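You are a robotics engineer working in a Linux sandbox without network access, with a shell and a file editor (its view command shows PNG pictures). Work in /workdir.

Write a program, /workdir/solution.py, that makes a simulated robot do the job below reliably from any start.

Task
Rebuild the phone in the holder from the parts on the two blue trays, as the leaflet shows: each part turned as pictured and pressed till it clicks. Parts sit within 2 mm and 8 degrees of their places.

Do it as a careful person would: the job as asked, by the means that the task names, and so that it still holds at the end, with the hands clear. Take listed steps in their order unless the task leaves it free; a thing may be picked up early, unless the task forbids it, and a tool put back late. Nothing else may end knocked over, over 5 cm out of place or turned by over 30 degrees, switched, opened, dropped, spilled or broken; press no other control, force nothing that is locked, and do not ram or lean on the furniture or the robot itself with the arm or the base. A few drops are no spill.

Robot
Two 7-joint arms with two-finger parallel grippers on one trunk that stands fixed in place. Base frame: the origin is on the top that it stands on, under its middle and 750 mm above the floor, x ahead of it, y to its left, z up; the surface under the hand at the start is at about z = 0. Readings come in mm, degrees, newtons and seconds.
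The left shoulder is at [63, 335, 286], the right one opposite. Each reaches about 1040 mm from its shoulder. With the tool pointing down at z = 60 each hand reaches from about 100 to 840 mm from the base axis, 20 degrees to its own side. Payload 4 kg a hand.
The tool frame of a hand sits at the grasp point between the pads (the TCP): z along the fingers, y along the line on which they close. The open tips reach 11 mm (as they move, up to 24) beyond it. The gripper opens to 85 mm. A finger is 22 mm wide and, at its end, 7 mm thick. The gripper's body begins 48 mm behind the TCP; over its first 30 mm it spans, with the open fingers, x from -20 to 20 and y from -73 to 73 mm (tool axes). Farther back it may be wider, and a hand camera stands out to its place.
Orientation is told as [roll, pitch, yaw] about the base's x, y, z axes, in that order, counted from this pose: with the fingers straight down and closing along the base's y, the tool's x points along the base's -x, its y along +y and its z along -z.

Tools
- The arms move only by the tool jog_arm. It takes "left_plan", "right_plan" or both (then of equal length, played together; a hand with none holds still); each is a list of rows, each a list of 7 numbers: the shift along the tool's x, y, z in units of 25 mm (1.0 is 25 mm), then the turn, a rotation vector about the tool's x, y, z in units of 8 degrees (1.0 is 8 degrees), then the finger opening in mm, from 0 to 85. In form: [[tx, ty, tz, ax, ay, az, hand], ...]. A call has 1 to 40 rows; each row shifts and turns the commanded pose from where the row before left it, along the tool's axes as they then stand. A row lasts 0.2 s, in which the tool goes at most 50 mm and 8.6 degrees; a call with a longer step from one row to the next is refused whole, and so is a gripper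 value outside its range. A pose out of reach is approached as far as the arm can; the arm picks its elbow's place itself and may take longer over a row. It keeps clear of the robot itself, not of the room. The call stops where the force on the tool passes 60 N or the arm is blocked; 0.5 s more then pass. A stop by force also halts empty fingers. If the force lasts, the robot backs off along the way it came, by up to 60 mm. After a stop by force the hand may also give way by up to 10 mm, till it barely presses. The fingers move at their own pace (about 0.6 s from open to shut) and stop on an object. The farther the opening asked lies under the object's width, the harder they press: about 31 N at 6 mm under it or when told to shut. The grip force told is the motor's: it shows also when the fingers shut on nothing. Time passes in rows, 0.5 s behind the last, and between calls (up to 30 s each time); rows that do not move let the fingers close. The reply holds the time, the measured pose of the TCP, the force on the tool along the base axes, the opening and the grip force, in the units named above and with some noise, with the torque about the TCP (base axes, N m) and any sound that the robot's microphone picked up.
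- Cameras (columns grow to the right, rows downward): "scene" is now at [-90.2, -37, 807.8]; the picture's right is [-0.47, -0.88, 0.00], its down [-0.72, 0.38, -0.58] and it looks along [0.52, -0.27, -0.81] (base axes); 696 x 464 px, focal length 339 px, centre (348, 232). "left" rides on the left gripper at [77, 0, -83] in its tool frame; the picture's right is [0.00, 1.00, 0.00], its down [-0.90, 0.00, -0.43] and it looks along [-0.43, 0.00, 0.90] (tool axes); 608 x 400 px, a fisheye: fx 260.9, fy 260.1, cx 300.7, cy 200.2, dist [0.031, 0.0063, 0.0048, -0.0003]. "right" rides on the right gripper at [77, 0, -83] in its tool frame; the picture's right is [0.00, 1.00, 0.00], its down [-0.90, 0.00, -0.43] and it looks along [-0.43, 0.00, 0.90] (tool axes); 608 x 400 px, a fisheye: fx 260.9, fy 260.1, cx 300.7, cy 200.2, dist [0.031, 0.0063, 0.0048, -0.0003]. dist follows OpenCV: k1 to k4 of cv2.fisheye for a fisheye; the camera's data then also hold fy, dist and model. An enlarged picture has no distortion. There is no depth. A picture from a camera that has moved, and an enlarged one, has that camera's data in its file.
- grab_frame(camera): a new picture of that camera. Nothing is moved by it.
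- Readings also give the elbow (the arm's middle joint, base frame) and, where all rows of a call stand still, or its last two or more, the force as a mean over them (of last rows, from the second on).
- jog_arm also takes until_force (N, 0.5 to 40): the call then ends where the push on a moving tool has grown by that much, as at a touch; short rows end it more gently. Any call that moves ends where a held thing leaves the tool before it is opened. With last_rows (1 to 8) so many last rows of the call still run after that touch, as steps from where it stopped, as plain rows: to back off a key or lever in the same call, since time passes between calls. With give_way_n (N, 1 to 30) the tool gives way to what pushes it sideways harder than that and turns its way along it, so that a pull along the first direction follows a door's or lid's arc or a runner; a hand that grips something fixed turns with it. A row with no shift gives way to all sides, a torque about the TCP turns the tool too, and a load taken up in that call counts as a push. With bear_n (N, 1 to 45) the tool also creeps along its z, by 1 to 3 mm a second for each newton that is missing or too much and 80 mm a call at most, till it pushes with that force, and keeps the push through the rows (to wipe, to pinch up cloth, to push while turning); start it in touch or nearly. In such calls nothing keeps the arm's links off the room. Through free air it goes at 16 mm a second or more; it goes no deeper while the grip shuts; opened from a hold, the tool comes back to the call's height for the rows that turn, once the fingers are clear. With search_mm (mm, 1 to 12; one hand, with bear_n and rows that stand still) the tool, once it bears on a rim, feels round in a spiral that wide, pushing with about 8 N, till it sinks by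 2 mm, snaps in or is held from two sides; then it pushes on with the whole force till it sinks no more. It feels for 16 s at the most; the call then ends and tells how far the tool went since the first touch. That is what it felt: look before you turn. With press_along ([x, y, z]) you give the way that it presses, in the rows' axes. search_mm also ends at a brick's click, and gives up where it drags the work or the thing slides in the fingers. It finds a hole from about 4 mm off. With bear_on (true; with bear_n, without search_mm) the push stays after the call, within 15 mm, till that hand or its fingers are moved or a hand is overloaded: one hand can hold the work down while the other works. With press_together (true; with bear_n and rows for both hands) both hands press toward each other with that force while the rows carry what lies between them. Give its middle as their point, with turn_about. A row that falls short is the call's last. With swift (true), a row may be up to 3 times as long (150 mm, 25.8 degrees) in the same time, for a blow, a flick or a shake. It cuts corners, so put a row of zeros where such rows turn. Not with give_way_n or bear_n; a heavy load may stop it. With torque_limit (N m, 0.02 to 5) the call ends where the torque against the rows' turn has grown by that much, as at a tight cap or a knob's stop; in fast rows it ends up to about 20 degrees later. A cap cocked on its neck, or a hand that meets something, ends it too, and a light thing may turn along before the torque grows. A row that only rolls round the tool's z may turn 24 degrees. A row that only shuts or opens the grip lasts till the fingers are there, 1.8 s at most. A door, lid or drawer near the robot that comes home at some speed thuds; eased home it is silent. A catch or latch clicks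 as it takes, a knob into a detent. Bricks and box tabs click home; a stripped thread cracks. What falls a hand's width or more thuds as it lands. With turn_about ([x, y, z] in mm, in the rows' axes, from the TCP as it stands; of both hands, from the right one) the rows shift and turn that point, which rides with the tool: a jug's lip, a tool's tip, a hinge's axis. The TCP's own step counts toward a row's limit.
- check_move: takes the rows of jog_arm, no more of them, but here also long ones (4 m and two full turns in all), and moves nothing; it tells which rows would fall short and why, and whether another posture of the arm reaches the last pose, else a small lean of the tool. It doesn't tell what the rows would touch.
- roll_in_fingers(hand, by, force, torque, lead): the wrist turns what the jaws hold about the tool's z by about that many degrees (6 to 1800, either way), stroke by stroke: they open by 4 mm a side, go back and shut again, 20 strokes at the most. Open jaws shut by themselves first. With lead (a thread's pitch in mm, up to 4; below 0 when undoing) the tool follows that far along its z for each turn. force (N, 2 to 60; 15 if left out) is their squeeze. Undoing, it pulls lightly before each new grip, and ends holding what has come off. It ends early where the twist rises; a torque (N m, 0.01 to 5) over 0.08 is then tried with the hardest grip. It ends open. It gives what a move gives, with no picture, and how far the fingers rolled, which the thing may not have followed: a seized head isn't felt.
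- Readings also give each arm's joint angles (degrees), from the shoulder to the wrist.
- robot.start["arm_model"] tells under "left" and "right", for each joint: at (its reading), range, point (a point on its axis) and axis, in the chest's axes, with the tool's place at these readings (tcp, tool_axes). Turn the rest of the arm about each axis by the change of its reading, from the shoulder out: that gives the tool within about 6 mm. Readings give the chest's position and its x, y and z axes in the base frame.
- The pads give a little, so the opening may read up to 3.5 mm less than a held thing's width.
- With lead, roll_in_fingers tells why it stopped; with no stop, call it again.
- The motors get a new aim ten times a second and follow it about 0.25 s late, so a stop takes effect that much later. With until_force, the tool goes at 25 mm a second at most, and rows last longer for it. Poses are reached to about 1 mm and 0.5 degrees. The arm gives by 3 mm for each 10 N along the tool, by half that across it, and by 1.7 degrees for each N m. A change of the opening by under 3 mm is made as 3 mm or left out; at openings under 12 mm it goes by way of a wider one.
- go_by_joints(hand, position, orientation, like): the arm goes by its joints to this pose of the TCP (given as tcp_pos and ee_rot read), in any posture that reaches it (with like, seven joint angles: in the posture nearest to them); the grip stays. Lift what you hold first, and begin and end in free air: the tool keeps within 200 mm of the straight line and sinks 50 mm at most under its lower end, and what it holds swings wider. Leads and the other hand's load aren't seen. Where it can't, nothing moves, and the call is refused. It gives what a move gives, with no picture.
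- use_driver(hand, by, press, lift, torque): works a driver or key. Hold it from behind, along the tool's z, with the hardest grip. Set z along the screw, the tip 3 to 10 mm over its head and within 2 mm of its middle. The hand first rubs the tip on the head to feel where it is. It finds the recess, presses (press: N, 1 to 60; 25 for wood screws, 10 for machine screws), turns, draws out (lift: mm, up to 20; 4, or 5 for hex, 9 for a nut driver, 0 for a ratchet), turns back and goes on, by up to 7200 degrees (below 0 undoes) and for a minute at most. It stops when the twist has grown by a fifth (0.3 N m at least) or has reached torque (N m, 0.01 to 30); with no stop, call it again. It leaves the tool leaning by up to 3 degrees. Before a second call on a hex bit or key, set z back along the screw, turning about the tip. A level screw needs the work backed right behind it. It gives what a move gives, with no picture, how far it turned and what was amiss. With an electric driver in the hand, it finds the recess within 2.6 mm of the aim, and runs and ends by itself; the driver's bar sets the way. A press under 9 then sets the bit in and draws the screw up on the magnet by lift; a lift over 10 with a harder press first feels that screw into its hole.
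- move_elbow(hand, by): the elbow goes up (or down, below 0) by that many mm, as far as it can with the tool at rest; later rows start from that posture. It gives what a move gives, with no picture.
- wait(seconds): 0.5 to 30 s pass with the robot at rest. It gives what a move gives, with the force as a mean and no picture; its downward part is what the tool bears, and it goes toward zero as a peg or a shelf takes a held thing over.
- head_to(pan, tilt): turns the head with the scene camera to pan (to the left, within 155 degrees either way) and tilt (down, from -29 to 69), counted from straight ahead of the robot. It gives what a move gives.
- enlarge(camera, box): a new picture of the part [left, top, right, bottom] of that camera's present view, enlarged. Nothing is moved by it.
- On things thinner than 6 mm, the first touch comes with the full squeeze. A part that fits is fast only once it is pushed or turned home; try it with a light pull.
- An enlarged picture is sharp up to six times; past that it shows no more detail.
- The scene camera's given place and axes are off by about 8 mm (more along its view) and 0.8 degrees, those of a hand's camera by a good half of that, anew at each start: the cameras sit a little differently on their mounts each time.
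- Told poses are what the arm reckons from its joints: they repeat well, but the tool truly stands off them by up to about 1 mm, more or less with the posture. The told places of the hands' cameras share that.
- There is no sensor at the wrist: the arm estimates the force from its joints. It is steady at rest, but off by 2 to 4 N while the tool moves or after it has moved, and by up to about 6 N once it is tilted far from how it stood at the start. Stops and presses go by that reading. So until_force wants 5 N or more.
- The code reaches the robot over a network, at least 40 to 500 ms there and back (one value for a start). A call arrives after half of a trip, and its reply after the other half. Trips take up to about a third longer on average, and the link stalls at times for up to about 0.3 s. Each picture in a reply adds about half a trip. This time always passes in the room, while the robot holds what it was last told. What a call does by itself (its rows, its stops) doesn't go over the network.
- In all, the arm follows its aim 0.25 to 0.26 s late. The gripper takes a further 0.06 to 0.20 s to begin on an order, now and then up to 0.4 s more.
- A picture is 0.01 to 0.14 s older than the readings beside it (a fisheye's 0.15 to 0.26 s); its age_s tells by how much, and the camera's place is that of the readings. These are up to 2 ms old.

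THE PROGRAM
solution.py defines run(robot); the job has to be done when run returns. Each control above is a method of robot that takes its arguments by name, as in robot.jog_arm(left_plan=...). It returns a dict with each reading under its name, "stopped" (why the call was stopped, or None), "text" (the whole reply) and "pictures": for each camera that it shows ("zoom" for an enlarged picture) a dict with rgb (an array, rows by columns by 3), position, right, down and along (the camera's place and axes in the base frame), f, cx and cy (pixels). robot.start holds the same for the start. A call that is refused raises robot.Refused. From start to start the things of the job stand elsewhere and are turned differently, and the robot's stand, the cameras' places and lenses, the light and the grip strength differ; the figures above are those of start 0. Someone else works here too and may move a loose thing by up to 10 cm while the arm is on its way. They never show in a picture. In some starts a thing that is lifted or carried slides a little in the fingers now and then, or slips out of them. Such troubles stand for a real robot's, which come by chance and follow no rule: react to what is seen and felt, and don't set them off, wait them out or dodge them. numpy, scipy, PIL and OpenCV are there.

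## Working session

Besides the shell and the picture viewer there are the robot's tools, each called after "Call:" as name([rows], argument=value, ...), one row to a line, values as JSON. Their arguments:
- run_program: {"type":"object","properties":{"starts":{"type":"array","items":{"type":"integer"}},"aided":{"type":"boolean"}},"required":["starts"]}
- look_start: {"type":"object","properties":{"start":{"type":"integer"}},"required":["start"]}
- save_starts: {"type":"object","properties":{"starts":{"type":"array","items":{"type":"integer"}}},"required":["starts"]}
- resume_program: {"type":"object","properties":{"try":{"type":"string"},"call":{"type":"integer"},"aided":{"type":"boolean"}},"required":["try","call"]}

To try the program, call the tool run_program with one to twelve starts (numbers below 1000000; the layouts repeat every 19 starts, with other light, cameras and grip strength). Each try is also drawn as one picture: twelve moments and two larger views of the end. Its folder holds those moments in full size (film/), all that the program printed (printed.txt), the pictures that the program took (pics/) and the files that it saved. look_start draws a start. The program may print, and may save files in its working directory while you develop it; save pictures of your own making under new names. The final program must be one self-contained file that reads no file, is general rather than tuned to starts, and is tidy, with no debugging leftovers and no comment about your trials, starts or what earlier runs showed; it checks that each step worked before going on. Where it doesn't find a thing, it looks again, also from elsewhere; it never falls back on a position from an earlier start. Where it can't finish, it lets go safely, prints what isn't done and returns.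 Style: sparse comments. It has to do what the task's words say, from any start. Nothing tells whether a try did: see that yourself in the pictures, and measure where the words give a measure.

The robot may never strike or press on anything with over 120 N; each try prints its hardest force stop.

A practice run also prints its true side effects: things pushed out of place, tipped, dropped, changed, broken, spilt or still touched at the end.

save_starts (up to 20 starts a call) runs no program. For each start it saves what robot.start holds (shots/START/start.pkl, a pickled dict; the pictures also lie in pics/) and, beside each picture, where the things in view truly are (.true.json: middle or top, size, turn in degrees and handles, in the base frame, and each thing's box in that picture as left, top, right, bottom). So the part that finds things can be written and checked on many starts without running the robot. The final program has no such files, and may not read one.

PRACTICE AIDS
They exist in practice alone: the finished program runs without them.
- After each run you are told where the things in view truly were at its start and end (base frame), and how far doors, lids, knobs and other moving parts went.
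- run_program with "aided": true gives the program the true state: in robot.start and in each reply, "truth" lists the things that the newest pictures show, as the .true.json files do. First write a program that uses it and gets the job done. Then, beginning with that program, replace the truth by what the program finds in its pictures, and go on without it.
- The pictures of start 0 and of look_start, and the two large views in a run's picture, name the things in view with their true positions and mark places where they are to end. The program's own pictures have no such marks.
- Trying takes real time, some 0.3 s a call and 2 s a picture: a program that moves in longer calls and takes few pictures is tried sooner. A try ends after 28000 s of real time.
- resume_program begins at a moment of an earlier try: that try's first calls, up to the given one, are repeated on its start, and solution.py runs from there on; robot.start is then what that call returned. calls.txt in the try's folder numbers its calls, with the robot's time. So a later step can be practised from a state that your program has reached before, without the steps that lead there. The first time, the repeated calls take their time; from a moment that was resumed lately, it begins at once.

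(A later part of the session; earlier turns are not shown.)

```bash
cd /workdir && ls && wc -l src/*.py && cat build.sh
```

```text
ba.py
base.py
build.sh
cl.sh
dev.py
exp.py
exp0.py
final.py
fr.py
kin.py
lg.py
mb.py
mkset.py
mkset2.py
mont.py
pics
rb.py
res.py
runs
sh.py
shots
sm.py
solution.py
src
src_026
src_031
src_034
src_035
src_042
src_045
src_052
start0
tl.py
tmp
tv.py
vis.py
   91 src/a_geom.py
  198 src/b_model.py
  367 src/c_vision.py
  295 src/d_arm.py
  712 src/e_job.py
 1663 total
#!/bin/sh
cd /workdir
python - "$@" <<'P'
import glob,sys
s='\n\n'.join(open(f).read().strip('\n')+'\n' for f in sorted(glob.glob('src/*.py')))
open('final.py','w').write(s)
open('solution.py','w').write(s+''.join(open(f).read() for f in sys.argv[1:]))
P
```

```bash
cd /workdir && cat src/e_job.py
```

```text
# The job

CARRY = 31.0    # parts are carried this low, so that one that slips doesn't fall far
NEAR = 40.0     # how far round a spot one look searches
SURE = 0.62     # the merit from which a find is beyond doubt
BLUNT = 2.1     # the rounded end of a fingertip, which doesn't grip
STUBBY = 0.24   # the ratio of height to width from which a part tips over by itself
LEANS = (0, *(way * lean for lean in (2, 4, 6, 9, 12, 15, 18, 21, 25, 32) for way in (1, -1)))
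SLANTS = (0, *(way * lean for lean in (10, 20, 28, 38) for way in (1, -1)), 46, 55)


def underside(half, gap=0.0):
    """The hand's lowest points, counted from the middle of its tips, as the fingers shut by gap to half."""
    edge = [(x, 0) for x in np.linspace(BLUNT - PAD, PAD - BLUNT, 7)] + [(-PAD, -1.3), (PAD, -1.3)]
    tips = [(x, y, z) for x, z in edge for y in np.linspace(half + 1, half + gap + 7.2, 4)]
    rest = [*product((-PAD, PAD), (half + 1, half + gap + 7.2), (-8, -16, -24, -34)),
            *product((-6.5, 0, 6.5), (half + 13, half + gap + 19), [-6]), *product((-15, 15), [half + 27], [-34]),
            *product((-20, 20), np.linspace(6, half + 32, 4), [-65]), *product((-38, 38), (5, 15), [-100]),
            *product([100], (5, 15, 25), [-80])]
    points = np.array([*tips, *rest])
    return np.vstack([points, points * [1, -1, 1]])


@dataclass
class Grasp:
    part: Part
    axis: int
    shift: float
    flip: int
    lean: float
    roll: float = 0.0
    direct: bool = True     # whether the part goes straight to its seat

    def __post_init__(self):
        """A leaning hand grips with the low corners of its pads."""
        part, across = self.part, np.eye(3)[1 - self.axis]
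        self.width = part.size[self.axis]
        self.gap = 3.5 if self.direct else 2.5
        self.opening = self.width + 2 * self.gap
        self.axes = turn([0, 0, 90 - 90 * self.axis + self.flip]) @ DOWN @ turn([0, self.lean, 0])
        depth = max(4.5, part.rim * (part.swing == 90)) + self.width / 2 * abs(np.sin(np.radians(self.roll)))
        if self.direct:
            depth = part.rim - part.bite
        corner = np.clip(self.lean / 20, -1, 1) * (PAD - 3 if part.period else PAD - 1)
        self.tips = (pose(self.shift * across + [0, 0, part.rim], turn(self.roll * across))
                     @ pose((0, 0, -depth), self.axes) @ pose((corner, 0, 0)))
        self.kind = part.swing, self.axis, round(self.shift / 10), round(self.lean / 14)
        self.detour = []

    def righting(self):
        """The lean at which to let go of a fallen part; a thin one has to be past upright."""
        part = self.part
        onward = self.flip == 0 if part.swing == 90 else self.lean <= 0
        stubby = part.swing == 90 or part.rim > STUBBY * part.size[1 - self.axis]
        return self.lean + (84 if stubby else 112) * (1 if onward else -1)

    def awkwardness(self):
        """What speaks against turning a fallen part over in this grasp."""
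        part = self.part
        lacking = abs(self.righting() - 5) - (65 if part.swing == 90 else 48)
        endwise = part.swing == 180 and part.size.min() < part.rim / STUBBY < part.size[1 - self.axis]
        inside = -apply(inverse(self.tips), part.sole)[:, 2].min() - 27
        return 3 * max(0, lacking) + 40 * endwise + 5 * max(0, inside) + 40 * (self.lean < -30 and not part.period)

    def on(self, place, opening=None):
        return tool_at(place @ self.tips, self.width if opening is None else opening)

    def over(self, place):
        """From here the camera sees the place past the fingers."""
        return self.on(at_height(place, max(place[2, 3], FOOT) + 43))

    def pressing(self, place, height=0.0):
        """The shut fingers' lowest edge on the part's button."""
        edge = np.clip(self.lean / 3, -1, 1) * (PAD - 2)
        return tool_at(levelled(place) @ pose((*self.part.button, height), self.axes) @ pose((edge, 0, 0)), 0)

    def underside(self, place):
        return apply(place @ self.tips, underside(self.width / 2, self.gap))

    def overlap(self, place, lift):
        """How far the part's sides get in between the flat of the pads, if the hand stays that much too high."""
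        part = self.part
        edges = np.full((2, 41, 3), part.rim)
        edges[..., self.axis] = [[-self.width / 2], [self.width / 2]]
        edges[..., 1 - self.axis] = np.linspace(-1, 1, 41) * max(part.size[1 - self.axis] / 2 - part.corner, 0)
        x, _, z = apply(inverse(backed(place @ self.tips, lift)) @ place, edges).T
        return np.minimum(-z - BLUNT, PAD - np.abs(x)).max(0).min()


class Bench:
    """What is known of where things are."""

    def __init__(self):
        self.todo, self.done = parts_in_order(), []
        self.trays = [Tray(width, [part for part in self.todo if part.home[0] == index])
                      for index, width in enumerate((190, 250))]
        self.phone = None
        self.holder = Shape([PLATE, *TABS, *CLAMPS], 1.5, ["silver"] * 3 + ["black"] * 2)
        self.frame, self.relief = Shape(FRAME), Shape(RELIEF, 30)

    def tick_off(self):
        self.done.append(self.todo.pop(0))
        seated = [s for part in self.done for s in part.slabs_at(*part.seat)]
        self.frame, self.relief = Shape(FRAME + seated), Shape(RELIEF + seated, 30)

    def seat(self, part):
        return self.phone @ pose(part.seat)

    def tray(self, part):
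        return self.trays[part.home[0]]

    def at_home(self, part):
        return self.tray(part).holds(part)

    def at_seat(self, part):
        off = difference(self.seat(part), turned_like(part.place, self.seat(part), part.period))
        return (np.linalg.norm(off[:2]) < 4 and off[2] < 6 and tilt_of(part.place) < 15 and not part.swing
                and abs(off[5]) < min(20, 290 / part.size.min()))

    def ground(self, points, part, margin, ceiling=np.inf):
        """The height of what lies under each point, leaving out the part and those that stand above the ceiling."""
        others = [other for other in self.todo if other is not part and other.place[2, 3] < ceiling]
        things = [(self.relief, levelled(self.phone, 0)), *((each.shape, each.place) for each in self.trays + others)]
        heights = np.zeros(len(points))
        for shape, place in things:
            local = apply(inverse(levelled(place)), points)
            if np.linalg.norm(local[:, :2], axis=1).min() < shape.radius + 5:
                heights = np.maximum(heights, place[2, 3] + shape.height(local, margin))
        return heights

    def room(self, points, part, margin):
        """How far the points can sink."""
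        return (points[:, 2] - self.ground(points, part, margin)).min()

    def overlap(self, grasp, place, margin):
        return grasp.overlap(place, max(0, -self.room(grasp.underside(place), grasp.part, margin)))

    def gap(self, part, place):
        """How far the part would float over what is under it."""
        sole = apply(place, part.sole)
        return min(((sole[:, 2] - self.ground(sole, part, margin, sole[:, 2].max() + 2)).min()
                    for margin in (-1.5, 0, 1.5)), key=abs)

    def rest(self, part, place):
        """The pose as it stands on what is under it. A bare underside shows its tilt badly."""
        even = np.ptp(self.ground(apply(place, part.sole), part, 2)) < 0.5
        flat = part.swing and even and part.aspects[0].top < part.aspects[0].rim + 2
        if tilt_of(place) < (20 if flat else 2 + np.degrees(0.5 / part.shape.radius)):
            place = levelled(place)
        if np.linalg.norm((self.tray(part).home(part) - place)[:3, 3]) < 4:
            return at_height(place, FOOT)
        gap = self.gap(part, place)
        return raised(place, -gap) if abs(gap) < 2.5 else place

    def is_other(self, part, place):
        """Whether a part that is known to be there has been taken for this one."""
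        if np.linalg.norm((place - self.seat(part))[:2, 3]) < 10:
            return False
        others = [(other, self.seat(other)) for other in self.done]
        others += [(other, other.place) for other in self.todo if other is not part]
        return any((np.abs(difference(at, place)[:2]) < other.size / 2).all() and place[2, 3] < at[2, 3] + other.top - 2
                   and other.size.min() > 0.6 * part.size.min() for other, at in others)

    def clearings(self, part):
        """The openest spots on each side of the holder, short of the leaflet, each with how cluttered it is."""
        shares = np.tile([0, 0.4, 0.7, 1], 12)
        ring = np.repeat([turn([0, 0, angle])[0] for angle in range(0, 360, 30)], 4, 0) * shares[:, None]
        found = []
        for ahead, side in product((range(-150, -30, 20), range(-30, 100, 20)), (1, -1)):
            spots = []
            for x, y in product(ahead, range(10, 200, 25)):
                points = self.phone[:3, 3] + [x, side * y, 0] + ring * (part.whole.radius + 18)
                heights = self.ground(points, part, 9)
                clutter = (np.abs(heights - heights[0]) > 1) | (points[:, 0] > self.phone[0, 3] + 120)
                if heights[0] <= TRAY and np.linalg.norm(points[0, :2]) > 140:
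                    spots.append((400 * (clutter * (1.3 - shares)).mean() + y / 50, np.r_[points[0, :2], heights[0]]))
            found += sorted(spots, key=rank)[:3]
        return found

    def ways_out(self, part):
        """Slides to where the part lies flat and the fingers have room, the shortest first."""
        grips = [(0, 0)] if part.swing == 90 else part.grips
        grasps = [Grasp(part, *grip, flip, 28, direct=False) for grip in grips for flip in (0, 180)]
        sole = apply(part.place, part.sole)
        limit = np.maximum(sole[:, 2] + 1.2, self.ground(sole, part, 0.5))
        found = []
        for angle in range(0, 360, 15):
            for shift in np.outer(range(4, 130, 4), turn([0, 0, angle])[0]):
                goal = pose(shift) @ levelled(part.place)
                if (self.ground(sole + shift, part, -0.7) > limit).any() or abs(goal[0, 3] - self.phone[0, 3]) > 135:
                    break
                under = self.ground(apply(goal, part.sole), part, 2)
                goal = at_height(goal, under.max())
                if np.ptp(under) < 1 and any(self.overlap(grasp, goal, 4) > 0.4 for grasp in grasps):
                    found.append(shift)
                    break
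        return sorted(found, key=np.linalg.norm)


class Job:
    def __init__(self, robot, bench):
        self.robot, self.bench = robot, bench
        self.arms = [Arm(robot, "left"), Arm(robot, "right")]
        self.arm = self.grasp = None

    # Getting ready

    def prepare(self):
        for ahead in (325, 365, 295, 400):
            try:
                holder = self.spot_holder()
                self.spread(holder, ahead)
                for arm in self.arms:
                    arm.go(arm.lookout)
                    if not arm.calibrated:
                        arm.calibrate()
                self.find_phone(holder)
                self.find_trays()
                return
            except Trouble as trouble:
                print(f"{trouble}; looking again from elsewhere")
        raise Lost("the phone and its trays weren't found")

    def spot_holder(self):
        finds = []
        for pan in (None, 0, -35, 35):
            if pan is not None:
                self.robot.head_to(pan=pan, tilt=60)
            view = View(self.robot.grab_frame(camera="scene")["pictures"]["scene"])
            finds += candidates([view], self.bench.holder, np.array([300.0, 0, 0]), 550, turns(range(0, 180, 5)))
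            if finds[-1][0] > 0.5:
                break
        return max(finds, key=rank)[1]

    def spread(self, holder, ahead):
        """Puts the hands on both sides of the work, where their cameras overlook it."""
        for arm, other, aside in zip(self.arms, self.arms[::-1], (500, -330)):
            y, axes = np.clip(holder[1, 3], -400, 200) + aside, turn([0, 0, 180]) @ DOWN
            arm.lookout, arm.rest = pose((ahead, y, 330), axes), pose((495, y, 400), axes)
            arm.front = holder[0, 3] + 95
            other.neighbour = np.vstack([arm.chain.skeleton(arm.chain.posture(arm.rest)), MAST])
            arm.swing_to(arm.lookout)

    def find_phone(self, holder):
        for arm in self.arms[::-1]:
            view = arm.look(holder[:3, 3] + [0, 0, FLOOR], 120)
            _, place = candidates([view], self.bench.holder, holder[:3, 3], 45, turns(range(0, 180, 3)))[0]
            seen = max((fit([view], self.bench.frame, place @ pose(yaw=flip), [5, 5, 2, 0.3, 0.3, 3], 3, 3)
                        for flip in (0, 180)), key=share)
            if seen.share > 0.5:
                self.bench.phone = levelled(seen.place)
                return
        raise Trouble("the phone's frame isn't in the holder")

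    def find_trays(self):
        """Overlooks both sides of the holder; gives the pictures with their middles."""
        phone, overviews = self.bench.phone, []
        for arm in self.arms:
            arm.retire(arm.lookout)
        for arm in self.arms:
            middle = levelled(phone, 0)[:3, 3] + [-20, 200 * arm.outward, 0]
            overviews.append((arm.look(middle, 230), middle))
        for tray in self.bench.trays:
            shape = Shape(tray.laden(), 1.5)
            yaws = yaw_of(phone if tray.place is None else tray.place) + np.arange(-44, 45, 2)
            _, place, view = max(((*candidates([view], shape, middle, 150, turns(yaws))[0], view)
                                  for view, middle in overviews), key=rank)
            seen = fit([view], shape, place, [5, 5, 1, 0.3, 0.3, 3], 3, 2)
            if seen.share > 0.5:
                tray.move(seen.place)
            elif tray.place is None:
                raise Trouble("a blue tray isn't to be seen")
        return overviews

    # Finding a part

    def watch_phone(self, views, part, place):
        """Finds the phone as this posture of the arm has it: along the line of sight by eye, in height by touch."""
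        bench, screens = self.bench, [(part.shape, place, 1.0)]
        level = np.mean(self.arm.levels or bench.phone[2, 3])
        seen = fit(views, bench.frame, levelled(bench.phone, level), [3, 3, 0.01, 0.01, 0.01, 1], 3.5, 0.5, screens)
        seen = fit(views, bench.frame, seen.place, [3, 3, 3, 0.4, 0.4, 1], screens=screens)
        if seen.share < 0.35 or seen.count < 300 * len(views):
            return False
        seat = on_level(seen.place @ pose(part.seat), views[0].camera[:3, 3], level + part.seat[2])
        bench.phone = levelled(seat) @ inverse(pose(part.seat))
        return True

    def locate(self, part, presses=0):
        """Looks at the part's pedestal or seat, if it should be there; tells whether it is."""
        bench, seated = self.bench, self.bench.at_seat(part)
        if not (self.plan_press(part) if seated else bench.at_home(part) and self.plan_fetch(part)):
            return False
        view = self.arm.look(apply(part.place, [0, 0, part.top]), max(55, part.shape.radius + 25))
< truncated lines 295-419 >
...rt that lies badly. The fingers follow its slope from side to side, or close more level."""
        options = []
        for twist, (axis, shift) in product(range(0, 360, part.period or 30), part.spare_grips()):
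            place = part.place @ pose(yaw=twist)
            slope = (1 - 2 * axis) * np.degrees(np.arctan2(place[2, axis], place[2, 2]))
            rolls = {0} if abs(slope) < 3 else {0, np.clip(slope / 2, -8, 8), np.clip(slope, -15, 15)}
            for flip, lean, roll in product((0, 180), SLANTS, rolls):
                grasp = Grasp(part, axis, shift, flip, lean, roll, direct=False)
                if part.swing:
                    cost = grasp.awkwardness()
                else:
                    cost = abs(yaw_of(inverse(place) @ self.goal(grasp))) / 30
                if max(lean, tilt_of(grasp.on(place))) < (60 if part.swing else 40):
                    options.append((cost + abs(shift) / 2 + abs(lean) / 6 + abs(roll) / 2, grasp, place))
        return options

    def goal(self, grasp):
        """The seat; or the pedestal, to take the part anew from there."""
        return self.bench.seat(grasp.part) if grasp.direct else self.bench.tray(grasp.part).home(grasp.part)

    def easiest(self, options):
        options = [(cost + self.effort(arm, grasp.on(place)), arm, grasp, place)
                   for cost, grasp, place in options for arm in self.arms]
        return [option[1:] for option in sorted(options, key=rank)]

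    def plan_fetch(self, part):
        """Brings a hand over the part that can take it and set it down; tells whether there is one."""
        return (self.bench.at_home(part) and self.fetch_by(self.nominal(part, part.place))
                or self.fetch_by(self.makeshift(part)))

    def fetch_by(self, options):
        sound = []
        for cost, grasp, place in options:
            for margin, risk in ((2, 0), (0.7, 15)):
                overlap = self.bench.overlap(grasp, place, margin)
                if overlap > 0.4:
                    risk += 12 * grasp.part.failures[grasp.kind] + 20 * max(0, (0.8 if grasp.direct else 1.8) - overlap)
                    sound.append((cost + risk, grasp, place))
                    break
        for arm, grasp, place in self.easiest(sound):
            goal = self.goal(grasp)
            start, end = (grasp.on(at_height(at, CARRY)) for at in (place, goal))
            way = [grasp.over(place), grasp.on(raised(place, -3)), start]
            grasp.detour = arm.chain.between(start, end, 500, 100)[:-1]
            if not grasp.part.swing:
                way += [*grasp.detour, end, grasp.on(goal), grasp.over(goal)]
            if self.engage(arm, way, grasp.opening):
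                self.grasp, grasp.part.place = grasp, place
                return True
        return False

    def plan_press(self, part):
        for arm, grasp, seat in self.easiest(self.nominal(part, self.bench.seat(part))):
            if self.engage(arm, [grasp.over(seat), grasp.pressing(seat)], grasp.opening):
                self.grasp = grasp
                return True
        raise Trouble(f"neither arm reaches the {part.name}'s place")

    # Handling a part

    def take(self, part):
        """Feels for the ground beside the part and grips it; gives its pose in the tool's frame."""
        bench, grasp, arm = self.bench, self.grasp, self.arm
        part.failures[grasp.kind] += 1
        astride, lowest = grasp.on(part.place, arm.opening), grasp.underside(part.place)
        room = bench.room(lowest, part, 0)
        clear = apply(part.place, part.sole + [0, 0, part.top])[:, 2].max() - lowest[:, 2].min() + 4
        arm.go(backed(astride, clear + 10), backed(astride, clear))
        arm.lower(clear + max(room, 0) + 7, 6, clear + room - 4)
        stand = arm.tcp[2, 3] - astride[2, 3]
        error = stand + room if abs(stand + room) < 2.5 else 0
        lift, place = max(0.0, stand - error - 0.4), raised(part.place, error)
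        if grasp.overlap(place, lift) < 0.3:
            raise Trouble(f"the fingers don't get down beside the {part.name}")
        if error and bench.at_home(part):
            arm.levels.append(error)
        arm.go(backed(grasp.on(place, arm.opening), lift + 3))
        view = arm.look(apply(place, [0, 0, part.top]), part.shape.radius + 12)
        seen = fit([view], part.shape, place, part.doubt(3, 3, 0.2, 0.5, 0.5, 3), 2.5, 3)
        sight = view.camera[:3, 3] - place[:3, 3]
        if seen.share > 0.4 and sight[2] > 0.3 * np.linalg.norm(sight):
            off = difference(place, on_level(seen.place, view.camera[:3, 3], place[2, 3]))
            place = nudged(place, off * [1, 1, 1, 0, 0, 1])
        elif grasp.direct:
            raise Trouble(f"the {part.name} isn't between the fingers")
        part.place = raised(place, -error)
        if bench.at_home(part):
            tray = bench.tray(part)
            tray.move(pose((place - tray.home(part))[:3, 3]) @ tray.place)
        arm.settle(backed(grasp.on(place), lift), (1.0, 0.4, 0.3))
        arm.grip(grasp.width - 4)
        if abs(arm.width - grasp.width) > 2 + abs(grasp.roll) / 8 or not arm.gripping:
            raise Trouble(f"the fingers missed the {part.name}")
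        part.taken_for.clear()
        held = inverse(arm.tcp) @ place
        held[1, 3] = 0
        return held

    def lay(self, part, held):
        """Carries the part low over the table and lets go of it at its goal."""
        grasp, arm = self.grasp, self.arm

        def tool_for(height):
            goal = raised(self.goal(grasp), height)
            axes = goal[:3, :3] @ turn([0, 0, -yaw_of(pose(axes=grasp.axes) @ held)]) @ grasp.axes
            return pose(goal[:3, 3] - axes @ held[:3, 3], axes)

        gripped = held
        rise = CARRY - min(apply(part.place, part.sole)[:, 2].min(), CARRY - 6)
        try:
            arm.go(raised(arm.aim, rise), step=10)
            arm.go(*grasp.detour, tool_for(CARRY + 1 - self.goal(grasp)[2, 3]), step=15)
            for _ in range(2 * grasp.direct):
                view = arm.look(apply(arm.tcp @ held, [0, 0, part.top]), max(50, part.shape.radius + 22))
                seen = fit([view], part.shape, arm.tcp @ gripped, part.doubt(0.4, 0.4, 1.2, 3, 3, 2), 3, 4)
                if seen.share < 0.3:
                    raise Trouble(f"the {part.name} isn't seen in the fingers")
                held = inverse(arm.tcp) @ seen.place
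                if not self.watch_phone([view], part, seen.place):
                    raise Trouble("the phone isn't seen where it was")
                arm.go(tool_for(7.5))
            if not grasp.direct:
                arm.go(tool_for(10))
            for leeway in (0.55, 0.7, np.inf):
                if not arm.lower(16, 6):
                    raise Trouble(f"the {part.name} meets nothing at its place")
                miss = (arm.tcp @ held - self.goal(grasp))[:2, 3]
                if np.abs(miss).max() < leeway:
                    break
                arm.go(pose((*-miss / 2, 2.5)) @ arm.aim)
        finally:
            part.place = levelled(arm.tcp @ held)
        arm.grip(grasp.width + 4)
        arm.go(raised(arm.aim, 15), step=5)
        part.place = raised(self.goal(grasp), PROUD if grasp.direct else 0)
        part.failures[grasp.kind] -= 1

    def right(self, part, held):
        """Turns a fallen part toward upright, as far as the hand can lean, and lets go of it just over open ground."""
        grasp, arm = self.grasp, self.arm
        load = apply(held, np.vstack([part.sole, part.sole + [0, 0, part.top]]))
        body = np.vstack([load, underside(grasp.width / 2, 3) + [0, 0, tip_length(grasp.width)]])
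        height = CARRY + 5 + np.linalg.norm(load, axis=1).max()
        leans, options = np.clip(grasp.righting(), -58, 70) * np.array([1, 0.88, 0.76, 0.55, 0]), []
        for (cost, spot), yaw, lean in product(self.bench.clearings(part), range(0, 360, 20), leans):
            axes = turn([0, 0, yaw]) @ DOWN @ turn([0, lean, 0])
            tool = pose(spot - axes @ held[:3, 3], axes)
            tool = raised(tool, 1 - self.bench.room(apply(tool, body), part, 5))
            fall = apply(tool, load)[:, 2].min() - spot[2]
            cramped = any(np.linalg.norm((spot - each.chain.shoulder)[:2]) < 270 for each in self.arms)
            cost += abs(lean - leans[0]) + max(0, fall - 12) / 2 + 15 * cramped
            options.append((cost, [at_height(tool, max(height, tool[2, 3] + 25)), tool]))
        try:
            arm.go(at_height(arm.aim, height), step=10)
            options.sort(key=rank)
            options[:300] = [(cost - 10 * arm.reaches(way), way) for cost, way in options[:300]]
            for _, (over, tool) in sorted(options, key=rank):
                if self.engage(arm, [over, tool], arm.opening):
                    break
            else:
                raise Trouble(f"the arm finds no room to turn the {part.name} over")
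            arm.go(raised(tool, 9), step=10)
            arm.lower(9, 6)
        finally:
            part.place = levelled(arm.tcp @ held)
        arm.grip(grasp.width + 8)
        arm.opening = min(85.0, grasp.width + 40)
        arm.go(raised(arm.aim, 45), step=10)

    def shoves(self, part, shift, axes):
        """How the shut fingers can move a part by shift: push it from behind, or draw it by its top."""
        bench, hand, way = self.bench, underside(0), shift / np.linalg.norm(shift)
        middle, face = (apply(part.place, points + np.array([0, 0, part.rim])) for points in (0, part.sole))
        back = (middle - face) @ way
        behind = pose(middle - way * (back.max() + 3 + (7.2 if abs(way @ axes[:, 1]) > 0.5 else PAD)), axes)
        behind = raised(behind, -bench.room(apply(behind, hand), part, 1.5))
        lowest, stroke = apply(behind, hand), shift + 4 * way
        if (lowest[:, 2].min() < face[back > back.max() - 2, 2].mean() - 1.4
                and all(bench.room(lowest + step, part, 0) > -0.5 for step in np.linspace(0, stroke, 8))):
            yield "push", 0, behind, stroke
        above = pose(middle, axes)
        if bench.room(apply(above, hand), part, 1) > 0.5:
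            yield "draw", 25, raised(above, face[:, 2].max() - apply(above, hand)[:, 2].min()), shift

    def free(self, part):
        """Slides a part that can't be gripped to where it can."""
        options = []
        for shift, yaw, lean in product(self.bench.ways_out(part), (0, 90, 180, 270), (0, 10, -10)):
            axes = turn([0, 0, bearing(shift) + yaw]) @ DOWN @ turn([0, lean, 0])
            for (manner, cost, tips, stroke), arm in product(self.shoves(part, shift, axes), self.arms):
                kind = manner, round(bearing(shift) / 60)
                here = tool_at(raised(tips, 5), 0)
                cost += 30 * part.failures[kind] + np.linalg.norm(shift) / 3 + self.effort(arm, here)
                options.append((cost, arm, kind, shift, [at_height(here, 85), here, pose(stroke) @ here]))
        for _, arm, kind, shift, way in sorted(options, key=rank):
            if self.engage(arm, way, 0):
                break
        else:
            raise Trouble(f"the {part.name} lies where the fingers can't get at it")
        part.failures[kind] += 1
        arm.go(way[1], step=10)
        arm.lower(22, 6)
        self.slide(way[2], **({"bear_n": 8} if kind[0] == "draw" else {"until_force": 15}))
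        part.place = pose(0.7 * shift) @ part.place
        arm.go(at_height(arm.aim, 70))

    def slide(self, there, **options):
        """Moves the hand to over there, at the height that it has."""
        arm = self.arm
        step = max(1.5, np.linalg.norm((there - arm.aim)[:2, 3]) / 20)
        stopped = arm.play(arm.chain.between(arm.aim, at_height(there, arm.aim[2, 3]), step, 2), **options)
        if stopped or "bear_n" in options:
            arm.start_afresh()

    def press(self, part):
        """Presses with the shut fingers, harder each time, till it clicks."""
        arm = self.arm
        here, there = (self.grasp.pressing(place, part.top + 4) for place in (part.place, self.bench.seat(part)))
        arm.grip(0)
        arm.go(raised(here, 10), here)
        if np.abs(difference(here, there) / [1, 1, np.inf, 3, 3, 3]).max() > 0.7:
            arm.lower(14, 5)
            arm.play([raised(arm.aim, -1.4)] * 2)
            self.slide(there, until_force=20)
        for force in (15, 24, 36):
            arm.lower(10 + force / 2, force)
            if arm.clicked:
                break
        arm.go(raised(arm.aim, 18))

    def install(self, part):
        """Looks where the part is and takes the next step from there, till it has clicked."""
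        presses = 0
        for _ in range(30):
            try:
                ready = self.locate(part, presses)
                if not ready and self.bench.at_home(part):
                    self.find_trays()
                    ready = self.locate(part)
                if not ready:
                    self.search(part)
                if self.bench.at_seat(part) and presses < 2:
                    if not ready:
                        self.plan_press(part)
                    presses += 1
                    self.press(part)
                    if any(arm.clicked for arm in self.arms):
                        return
                elif ready and not presses or self.plan_fetch(part):
                    presses = 0
                    for arm in self.arms:
                        arm.clicked = False
                    (self.right if part.swing else self.lay)(part, self.take(part))
                elif self.bench.at_seat(part):
                    presses = 0
                else:
                    self.free(part)
            except Trouble as trouble:
                print(f"{part.name}: {trouble}; trying again")
                self.let_go()
        raise Lost(f"the {part.name} didn't click into its place")

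    def let_go(self):
        """Sets down what the hand may hold, and rises."""
        arm = self.arm
        if arm is not None and (arm.gripping or arm.aim[2, 3] < 150):
            if arm.gripping:
                arm.lower(arm.tips[2, 3] + 3, 6, arm.tips[2, 3] - 35)
            if arm.opening > 0:
                arm.grip(arm.width + 5)
            arm.rise(at_height(arm.aim, max(arm.aim[2, 3], 80)), step=10)

    def work(self):
        self.prepare()
        while self.bench.todo:
            for arm in self.arms:
                arm.clicked = False
            self.install(self.bench.todo[0])
            self.bench.tick_off()


def run(robot):
    bench = Bench()
    job = Job(robot, bench)
    try:
        job.work()
    except (Trouble, Lost, robot.Refused) as trouble:
        print(f"Stopped: {trouble}. Not fitted: {', '.join(part.name for part in bench.todo)}.")
        job.let_go()
    else:
        print("The phone is rebuilt.")
    for arm in job.arms:
        with suppress(Trouble):
            arm.retire(arm.rest)
```

```bash
cd /workdir && sed -n 288,424p src/e_job.py
```

```text
    def locate(self, part, presses=0):
        """Looks at the part's pedestal or seat, if it should be there; tells whether it is."""
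        bench, seated = self.bench, self.bench.at_seat(part)
        if not (self.plan_press(part) if seated else bench.at_home(part) and self.plan_fetch(part)):
            return False
        view = self.arm.look(apply(part.place, [0, 0, part.top]), max(55, part.shape.radius + 25))
        _, place = candidates([view], part.shape, part.place[:3, 3], 9, turns(np.arange(0, part.period or 1, 5)))[0]
        seen = fit([view], part.shape, place, part.doubt(5, 5, 1.5, 0.5, 0.5, 5), 2.5, 4)
        seen.place = turned_like(seen.place, part.place, part.period)
        if seated:
            self.watch_phone([view], part, part.place)
            screens = [(bench.frame, bench.phone, -0.1)]
            seen = max((fit([view], part.shape, guess, part.doubt(2, 2, 1, 4, 4, 3), 1, 0, screens)
                        for guess in (seen.place, raised(bench.seat(part), PROUD))), key=share)
        level = bench.seat(part)[2, 3] + 1.2 * PROUD if seated else FOOT
        expected, part.place = part.place, levelled(on_level(seen.place, view.camera[:3, 3], level))
        proven = seen.merit > part.proof + 0.12 * presses
        if seen.share > 0.5 and (proven and bench.at_seat(part) if seated else bench.at_home(part)):
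            return True
        part.place = expected
        return False

    def survey(self, part, spot, crosswise):
        """Two views of the spot, in which the edges of all that is known count little."""
        bench, options = self.bench, []
        for arm, yaw, lean in product(self.arms, range(0, 360, 30), (0, 12, -12, 24, -24)):
            axes = turn([0, 0, yaw]) @ DOWN @ turn([0, lean, 0])
            way = [tool_at(pose(spot, axes) @ pose((-25, aside, -60)), 85) for aside in (-40, 40)]
            options.append((self.effort(arm, way[0]) + 4 * crosswise * abs(way[0][:3, 1] @ arm.aim[:3, 1]), arm, way))
        for _, arm, way in sorted(options, key=rank):
            if self.engage(arm, way, 85):
                break
        else:
            return []
        views = [arm.look(spot, NEAR + part.shape.radius)]
        with suppress(Short):
            arm.go(way[1])
        views.append(arm.look(spot, NEAR + part.shape.radius))
        for tray in bench.trays:
            seen = fit(views, Shape(tray.laden(), 1.5), tray.place, [2, 2, 1, 0.2, 0.2, 0.5], 3.5)
            if seen.share > 0.5 and seen.count > 100:
                tray.move(seen.place)
        self.watch_phone(views, part, part.place)
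        known = [(bench.relief.slabs, bench.phone), (bench.frame.slabs[1:2], bench.phone),
                 *((tray.laden(), tray.place) for tray in bench.trays)]
        for view, (slabs, place) in product(views, known):
            view.discount(Shape(slabs, wired=True), place)
        return views

    def inspect(self, part, spot, crosswise):
        """What may be the part round the spot: merit, aspect and pose of each find."""
        bench, spot = self.bench, np.r_[spot[:2], 12]
        views, finds = self.survey(part, spot, crosswise), []
        for part.aspect in part.aspects if views else ():
            for merit, place in recognise(views, part.aspect, spot, NEAR):
                merit -= 0.03 * max(0, abs(bench.gap(part, place)) - (2.5 if part.swing else 5))
                merit -= 0.004 * part.size.min() * bool(part.swing)
                merit -= 0.06 * sum(aspect is part.aspect and np.linalg.norm(at - place[:3, 3]) < 3
                                    for aspect, at in part.taken_for)
                if tilt_of(place) < (45 if part.swing else 55) and (merit > SURE or not bench.is_other(part, place)):
                    finds.append((merit, part.aspect, place))
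        part.aspect = part.aspects[0]
        return finds

    def spots(self, part, last):
        """Where to look for a part that has gone astray, the likeliest places first."""
        bench = self.bench
        yield last
        yield from (at for _, at in part.taken_for[-1:] if np.linalg.norm(at - last) > NEAR / 2)
        overviews = self.find_trays()
        yield bench.tray(part).home(part)[:3, 3]
        hints = [found for view, middle in overviews for found in candidates(
            [view], part.shape, middle + [0, 0, TRAY], 210, turns(np.arange(0, part.period or 1, 6)), 8)]
        hints.sort(key=lambda hint: np.linalg.norm(hint[1][:3, 3] - last) / 1500 - hint[0])
        hints = [place[:3, 3] for _, place in hints if not bench.is_other(part, place)]
        yield from hints[:2]
        yield from (last + 55 * turn([0, 0, angle])[0] for angle in range(0, 360, 60))
        yield from hints[2:5]
        yield from (last + 115 * turn([0, 0, angle])[0] for angle in range(0, 360, 30))

    def search(self, part):
        """Looks at spot after spot, and again where something may be it. The longer it takes, the less will do."""
        bench, last, finds = self.bench, part.place[:3, 3], []
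        part.aspect, part.place = part.aspects[0], raised(part.place, 500)
        try:
            for count, spot in enumerate(self.spots(part, last)):
                new = self.inspect(part, spot, False)
                merit, _, place = max(new, key=rank, default=(0, None, None))
                if 0.3 < merit < 0.5 or merit < 0.3 and not count:
                    new += self.inspect(part, place[:3, 3] if merit > 0.3 else spot, True)
                finds += new
                merit, aspect, place = max(finds, key=rank, default=(0, None, None))
                if merit > max(0.3, 0.44 - 0.02 * count):
                    break
            else:
                raise Lost(f"the {part.name} isn't to be found")
        finally:
            part.place = raised(part.place, -500)
        part.aspect = aspect
        part.taken_for.append((aspect, place[:3, 3]))
        part.place = turned_like(bench.rest(part, place), bench.tray(part).home(part), part.period)
        if bench.at_seat(part):
            part.place = turned_like(part.place, bench.phone, part.period)

    # Choosing a hand and a grasp

    def effort(self, arm, tool):
        return tilt_of(tool) + 4 * (arm is not self.arm) + abs(wrapped(yaw_of(tool) - yaw_of(arm.aim))) / 90

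    def engage(self, arm, way, opening):
        """Brings the hand to the first pose of the way, if the arm can go all of it."""
        start = arm.chain.staging(way[0])
        posture = arm.chain.posture(start)
        if not arm.chain.allows(posture) or not arm.reaches([start] + way, posture):
            return False
        for other in self.arms:
            if other is not arm:
                other.retire(other.rest)
        self.arm = arm
        if np.linalg.norm(np.delete(difference(arm.aim, way[0]), 2)) > 25 and arm.aim[2, 3] < way[0][2, 3]:
            arm.go(at_height(arm.aim, way[0][2, 3]))
        arm.opening = min(85.0, opening)
        return arm.travel(way)

    def nominal(self, part, place):
        """The grasps that have room in the phone, each with what speaks against it."""
        return [(4 * order + abs(lean) / 2, Grasp(part, *grip, flip, lean), place)
                for (order, grip), flip, lean in product(enumerate(part.grips), (0, 180), LEANS)]

    def makeshift(self, part):
        """The same for a part that lies badly. The fingers follow its slope from side to side, or close more level."""
        options = []
        for twist, (axis, shift) in product(range(0, 360, part.period or 30), part.spare_grips()):
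            place = part.place @ pose(yaw=twist)
            slope = (1 - 2 * axis) * np.degrees(np.arctan2(place[2, axis], place[2, 2]))
            rolls = {0} if abs(slope) < 3 else {0, np.clip(slope / 2, -8, 8), np.clip(slope, -15, 15)}
```

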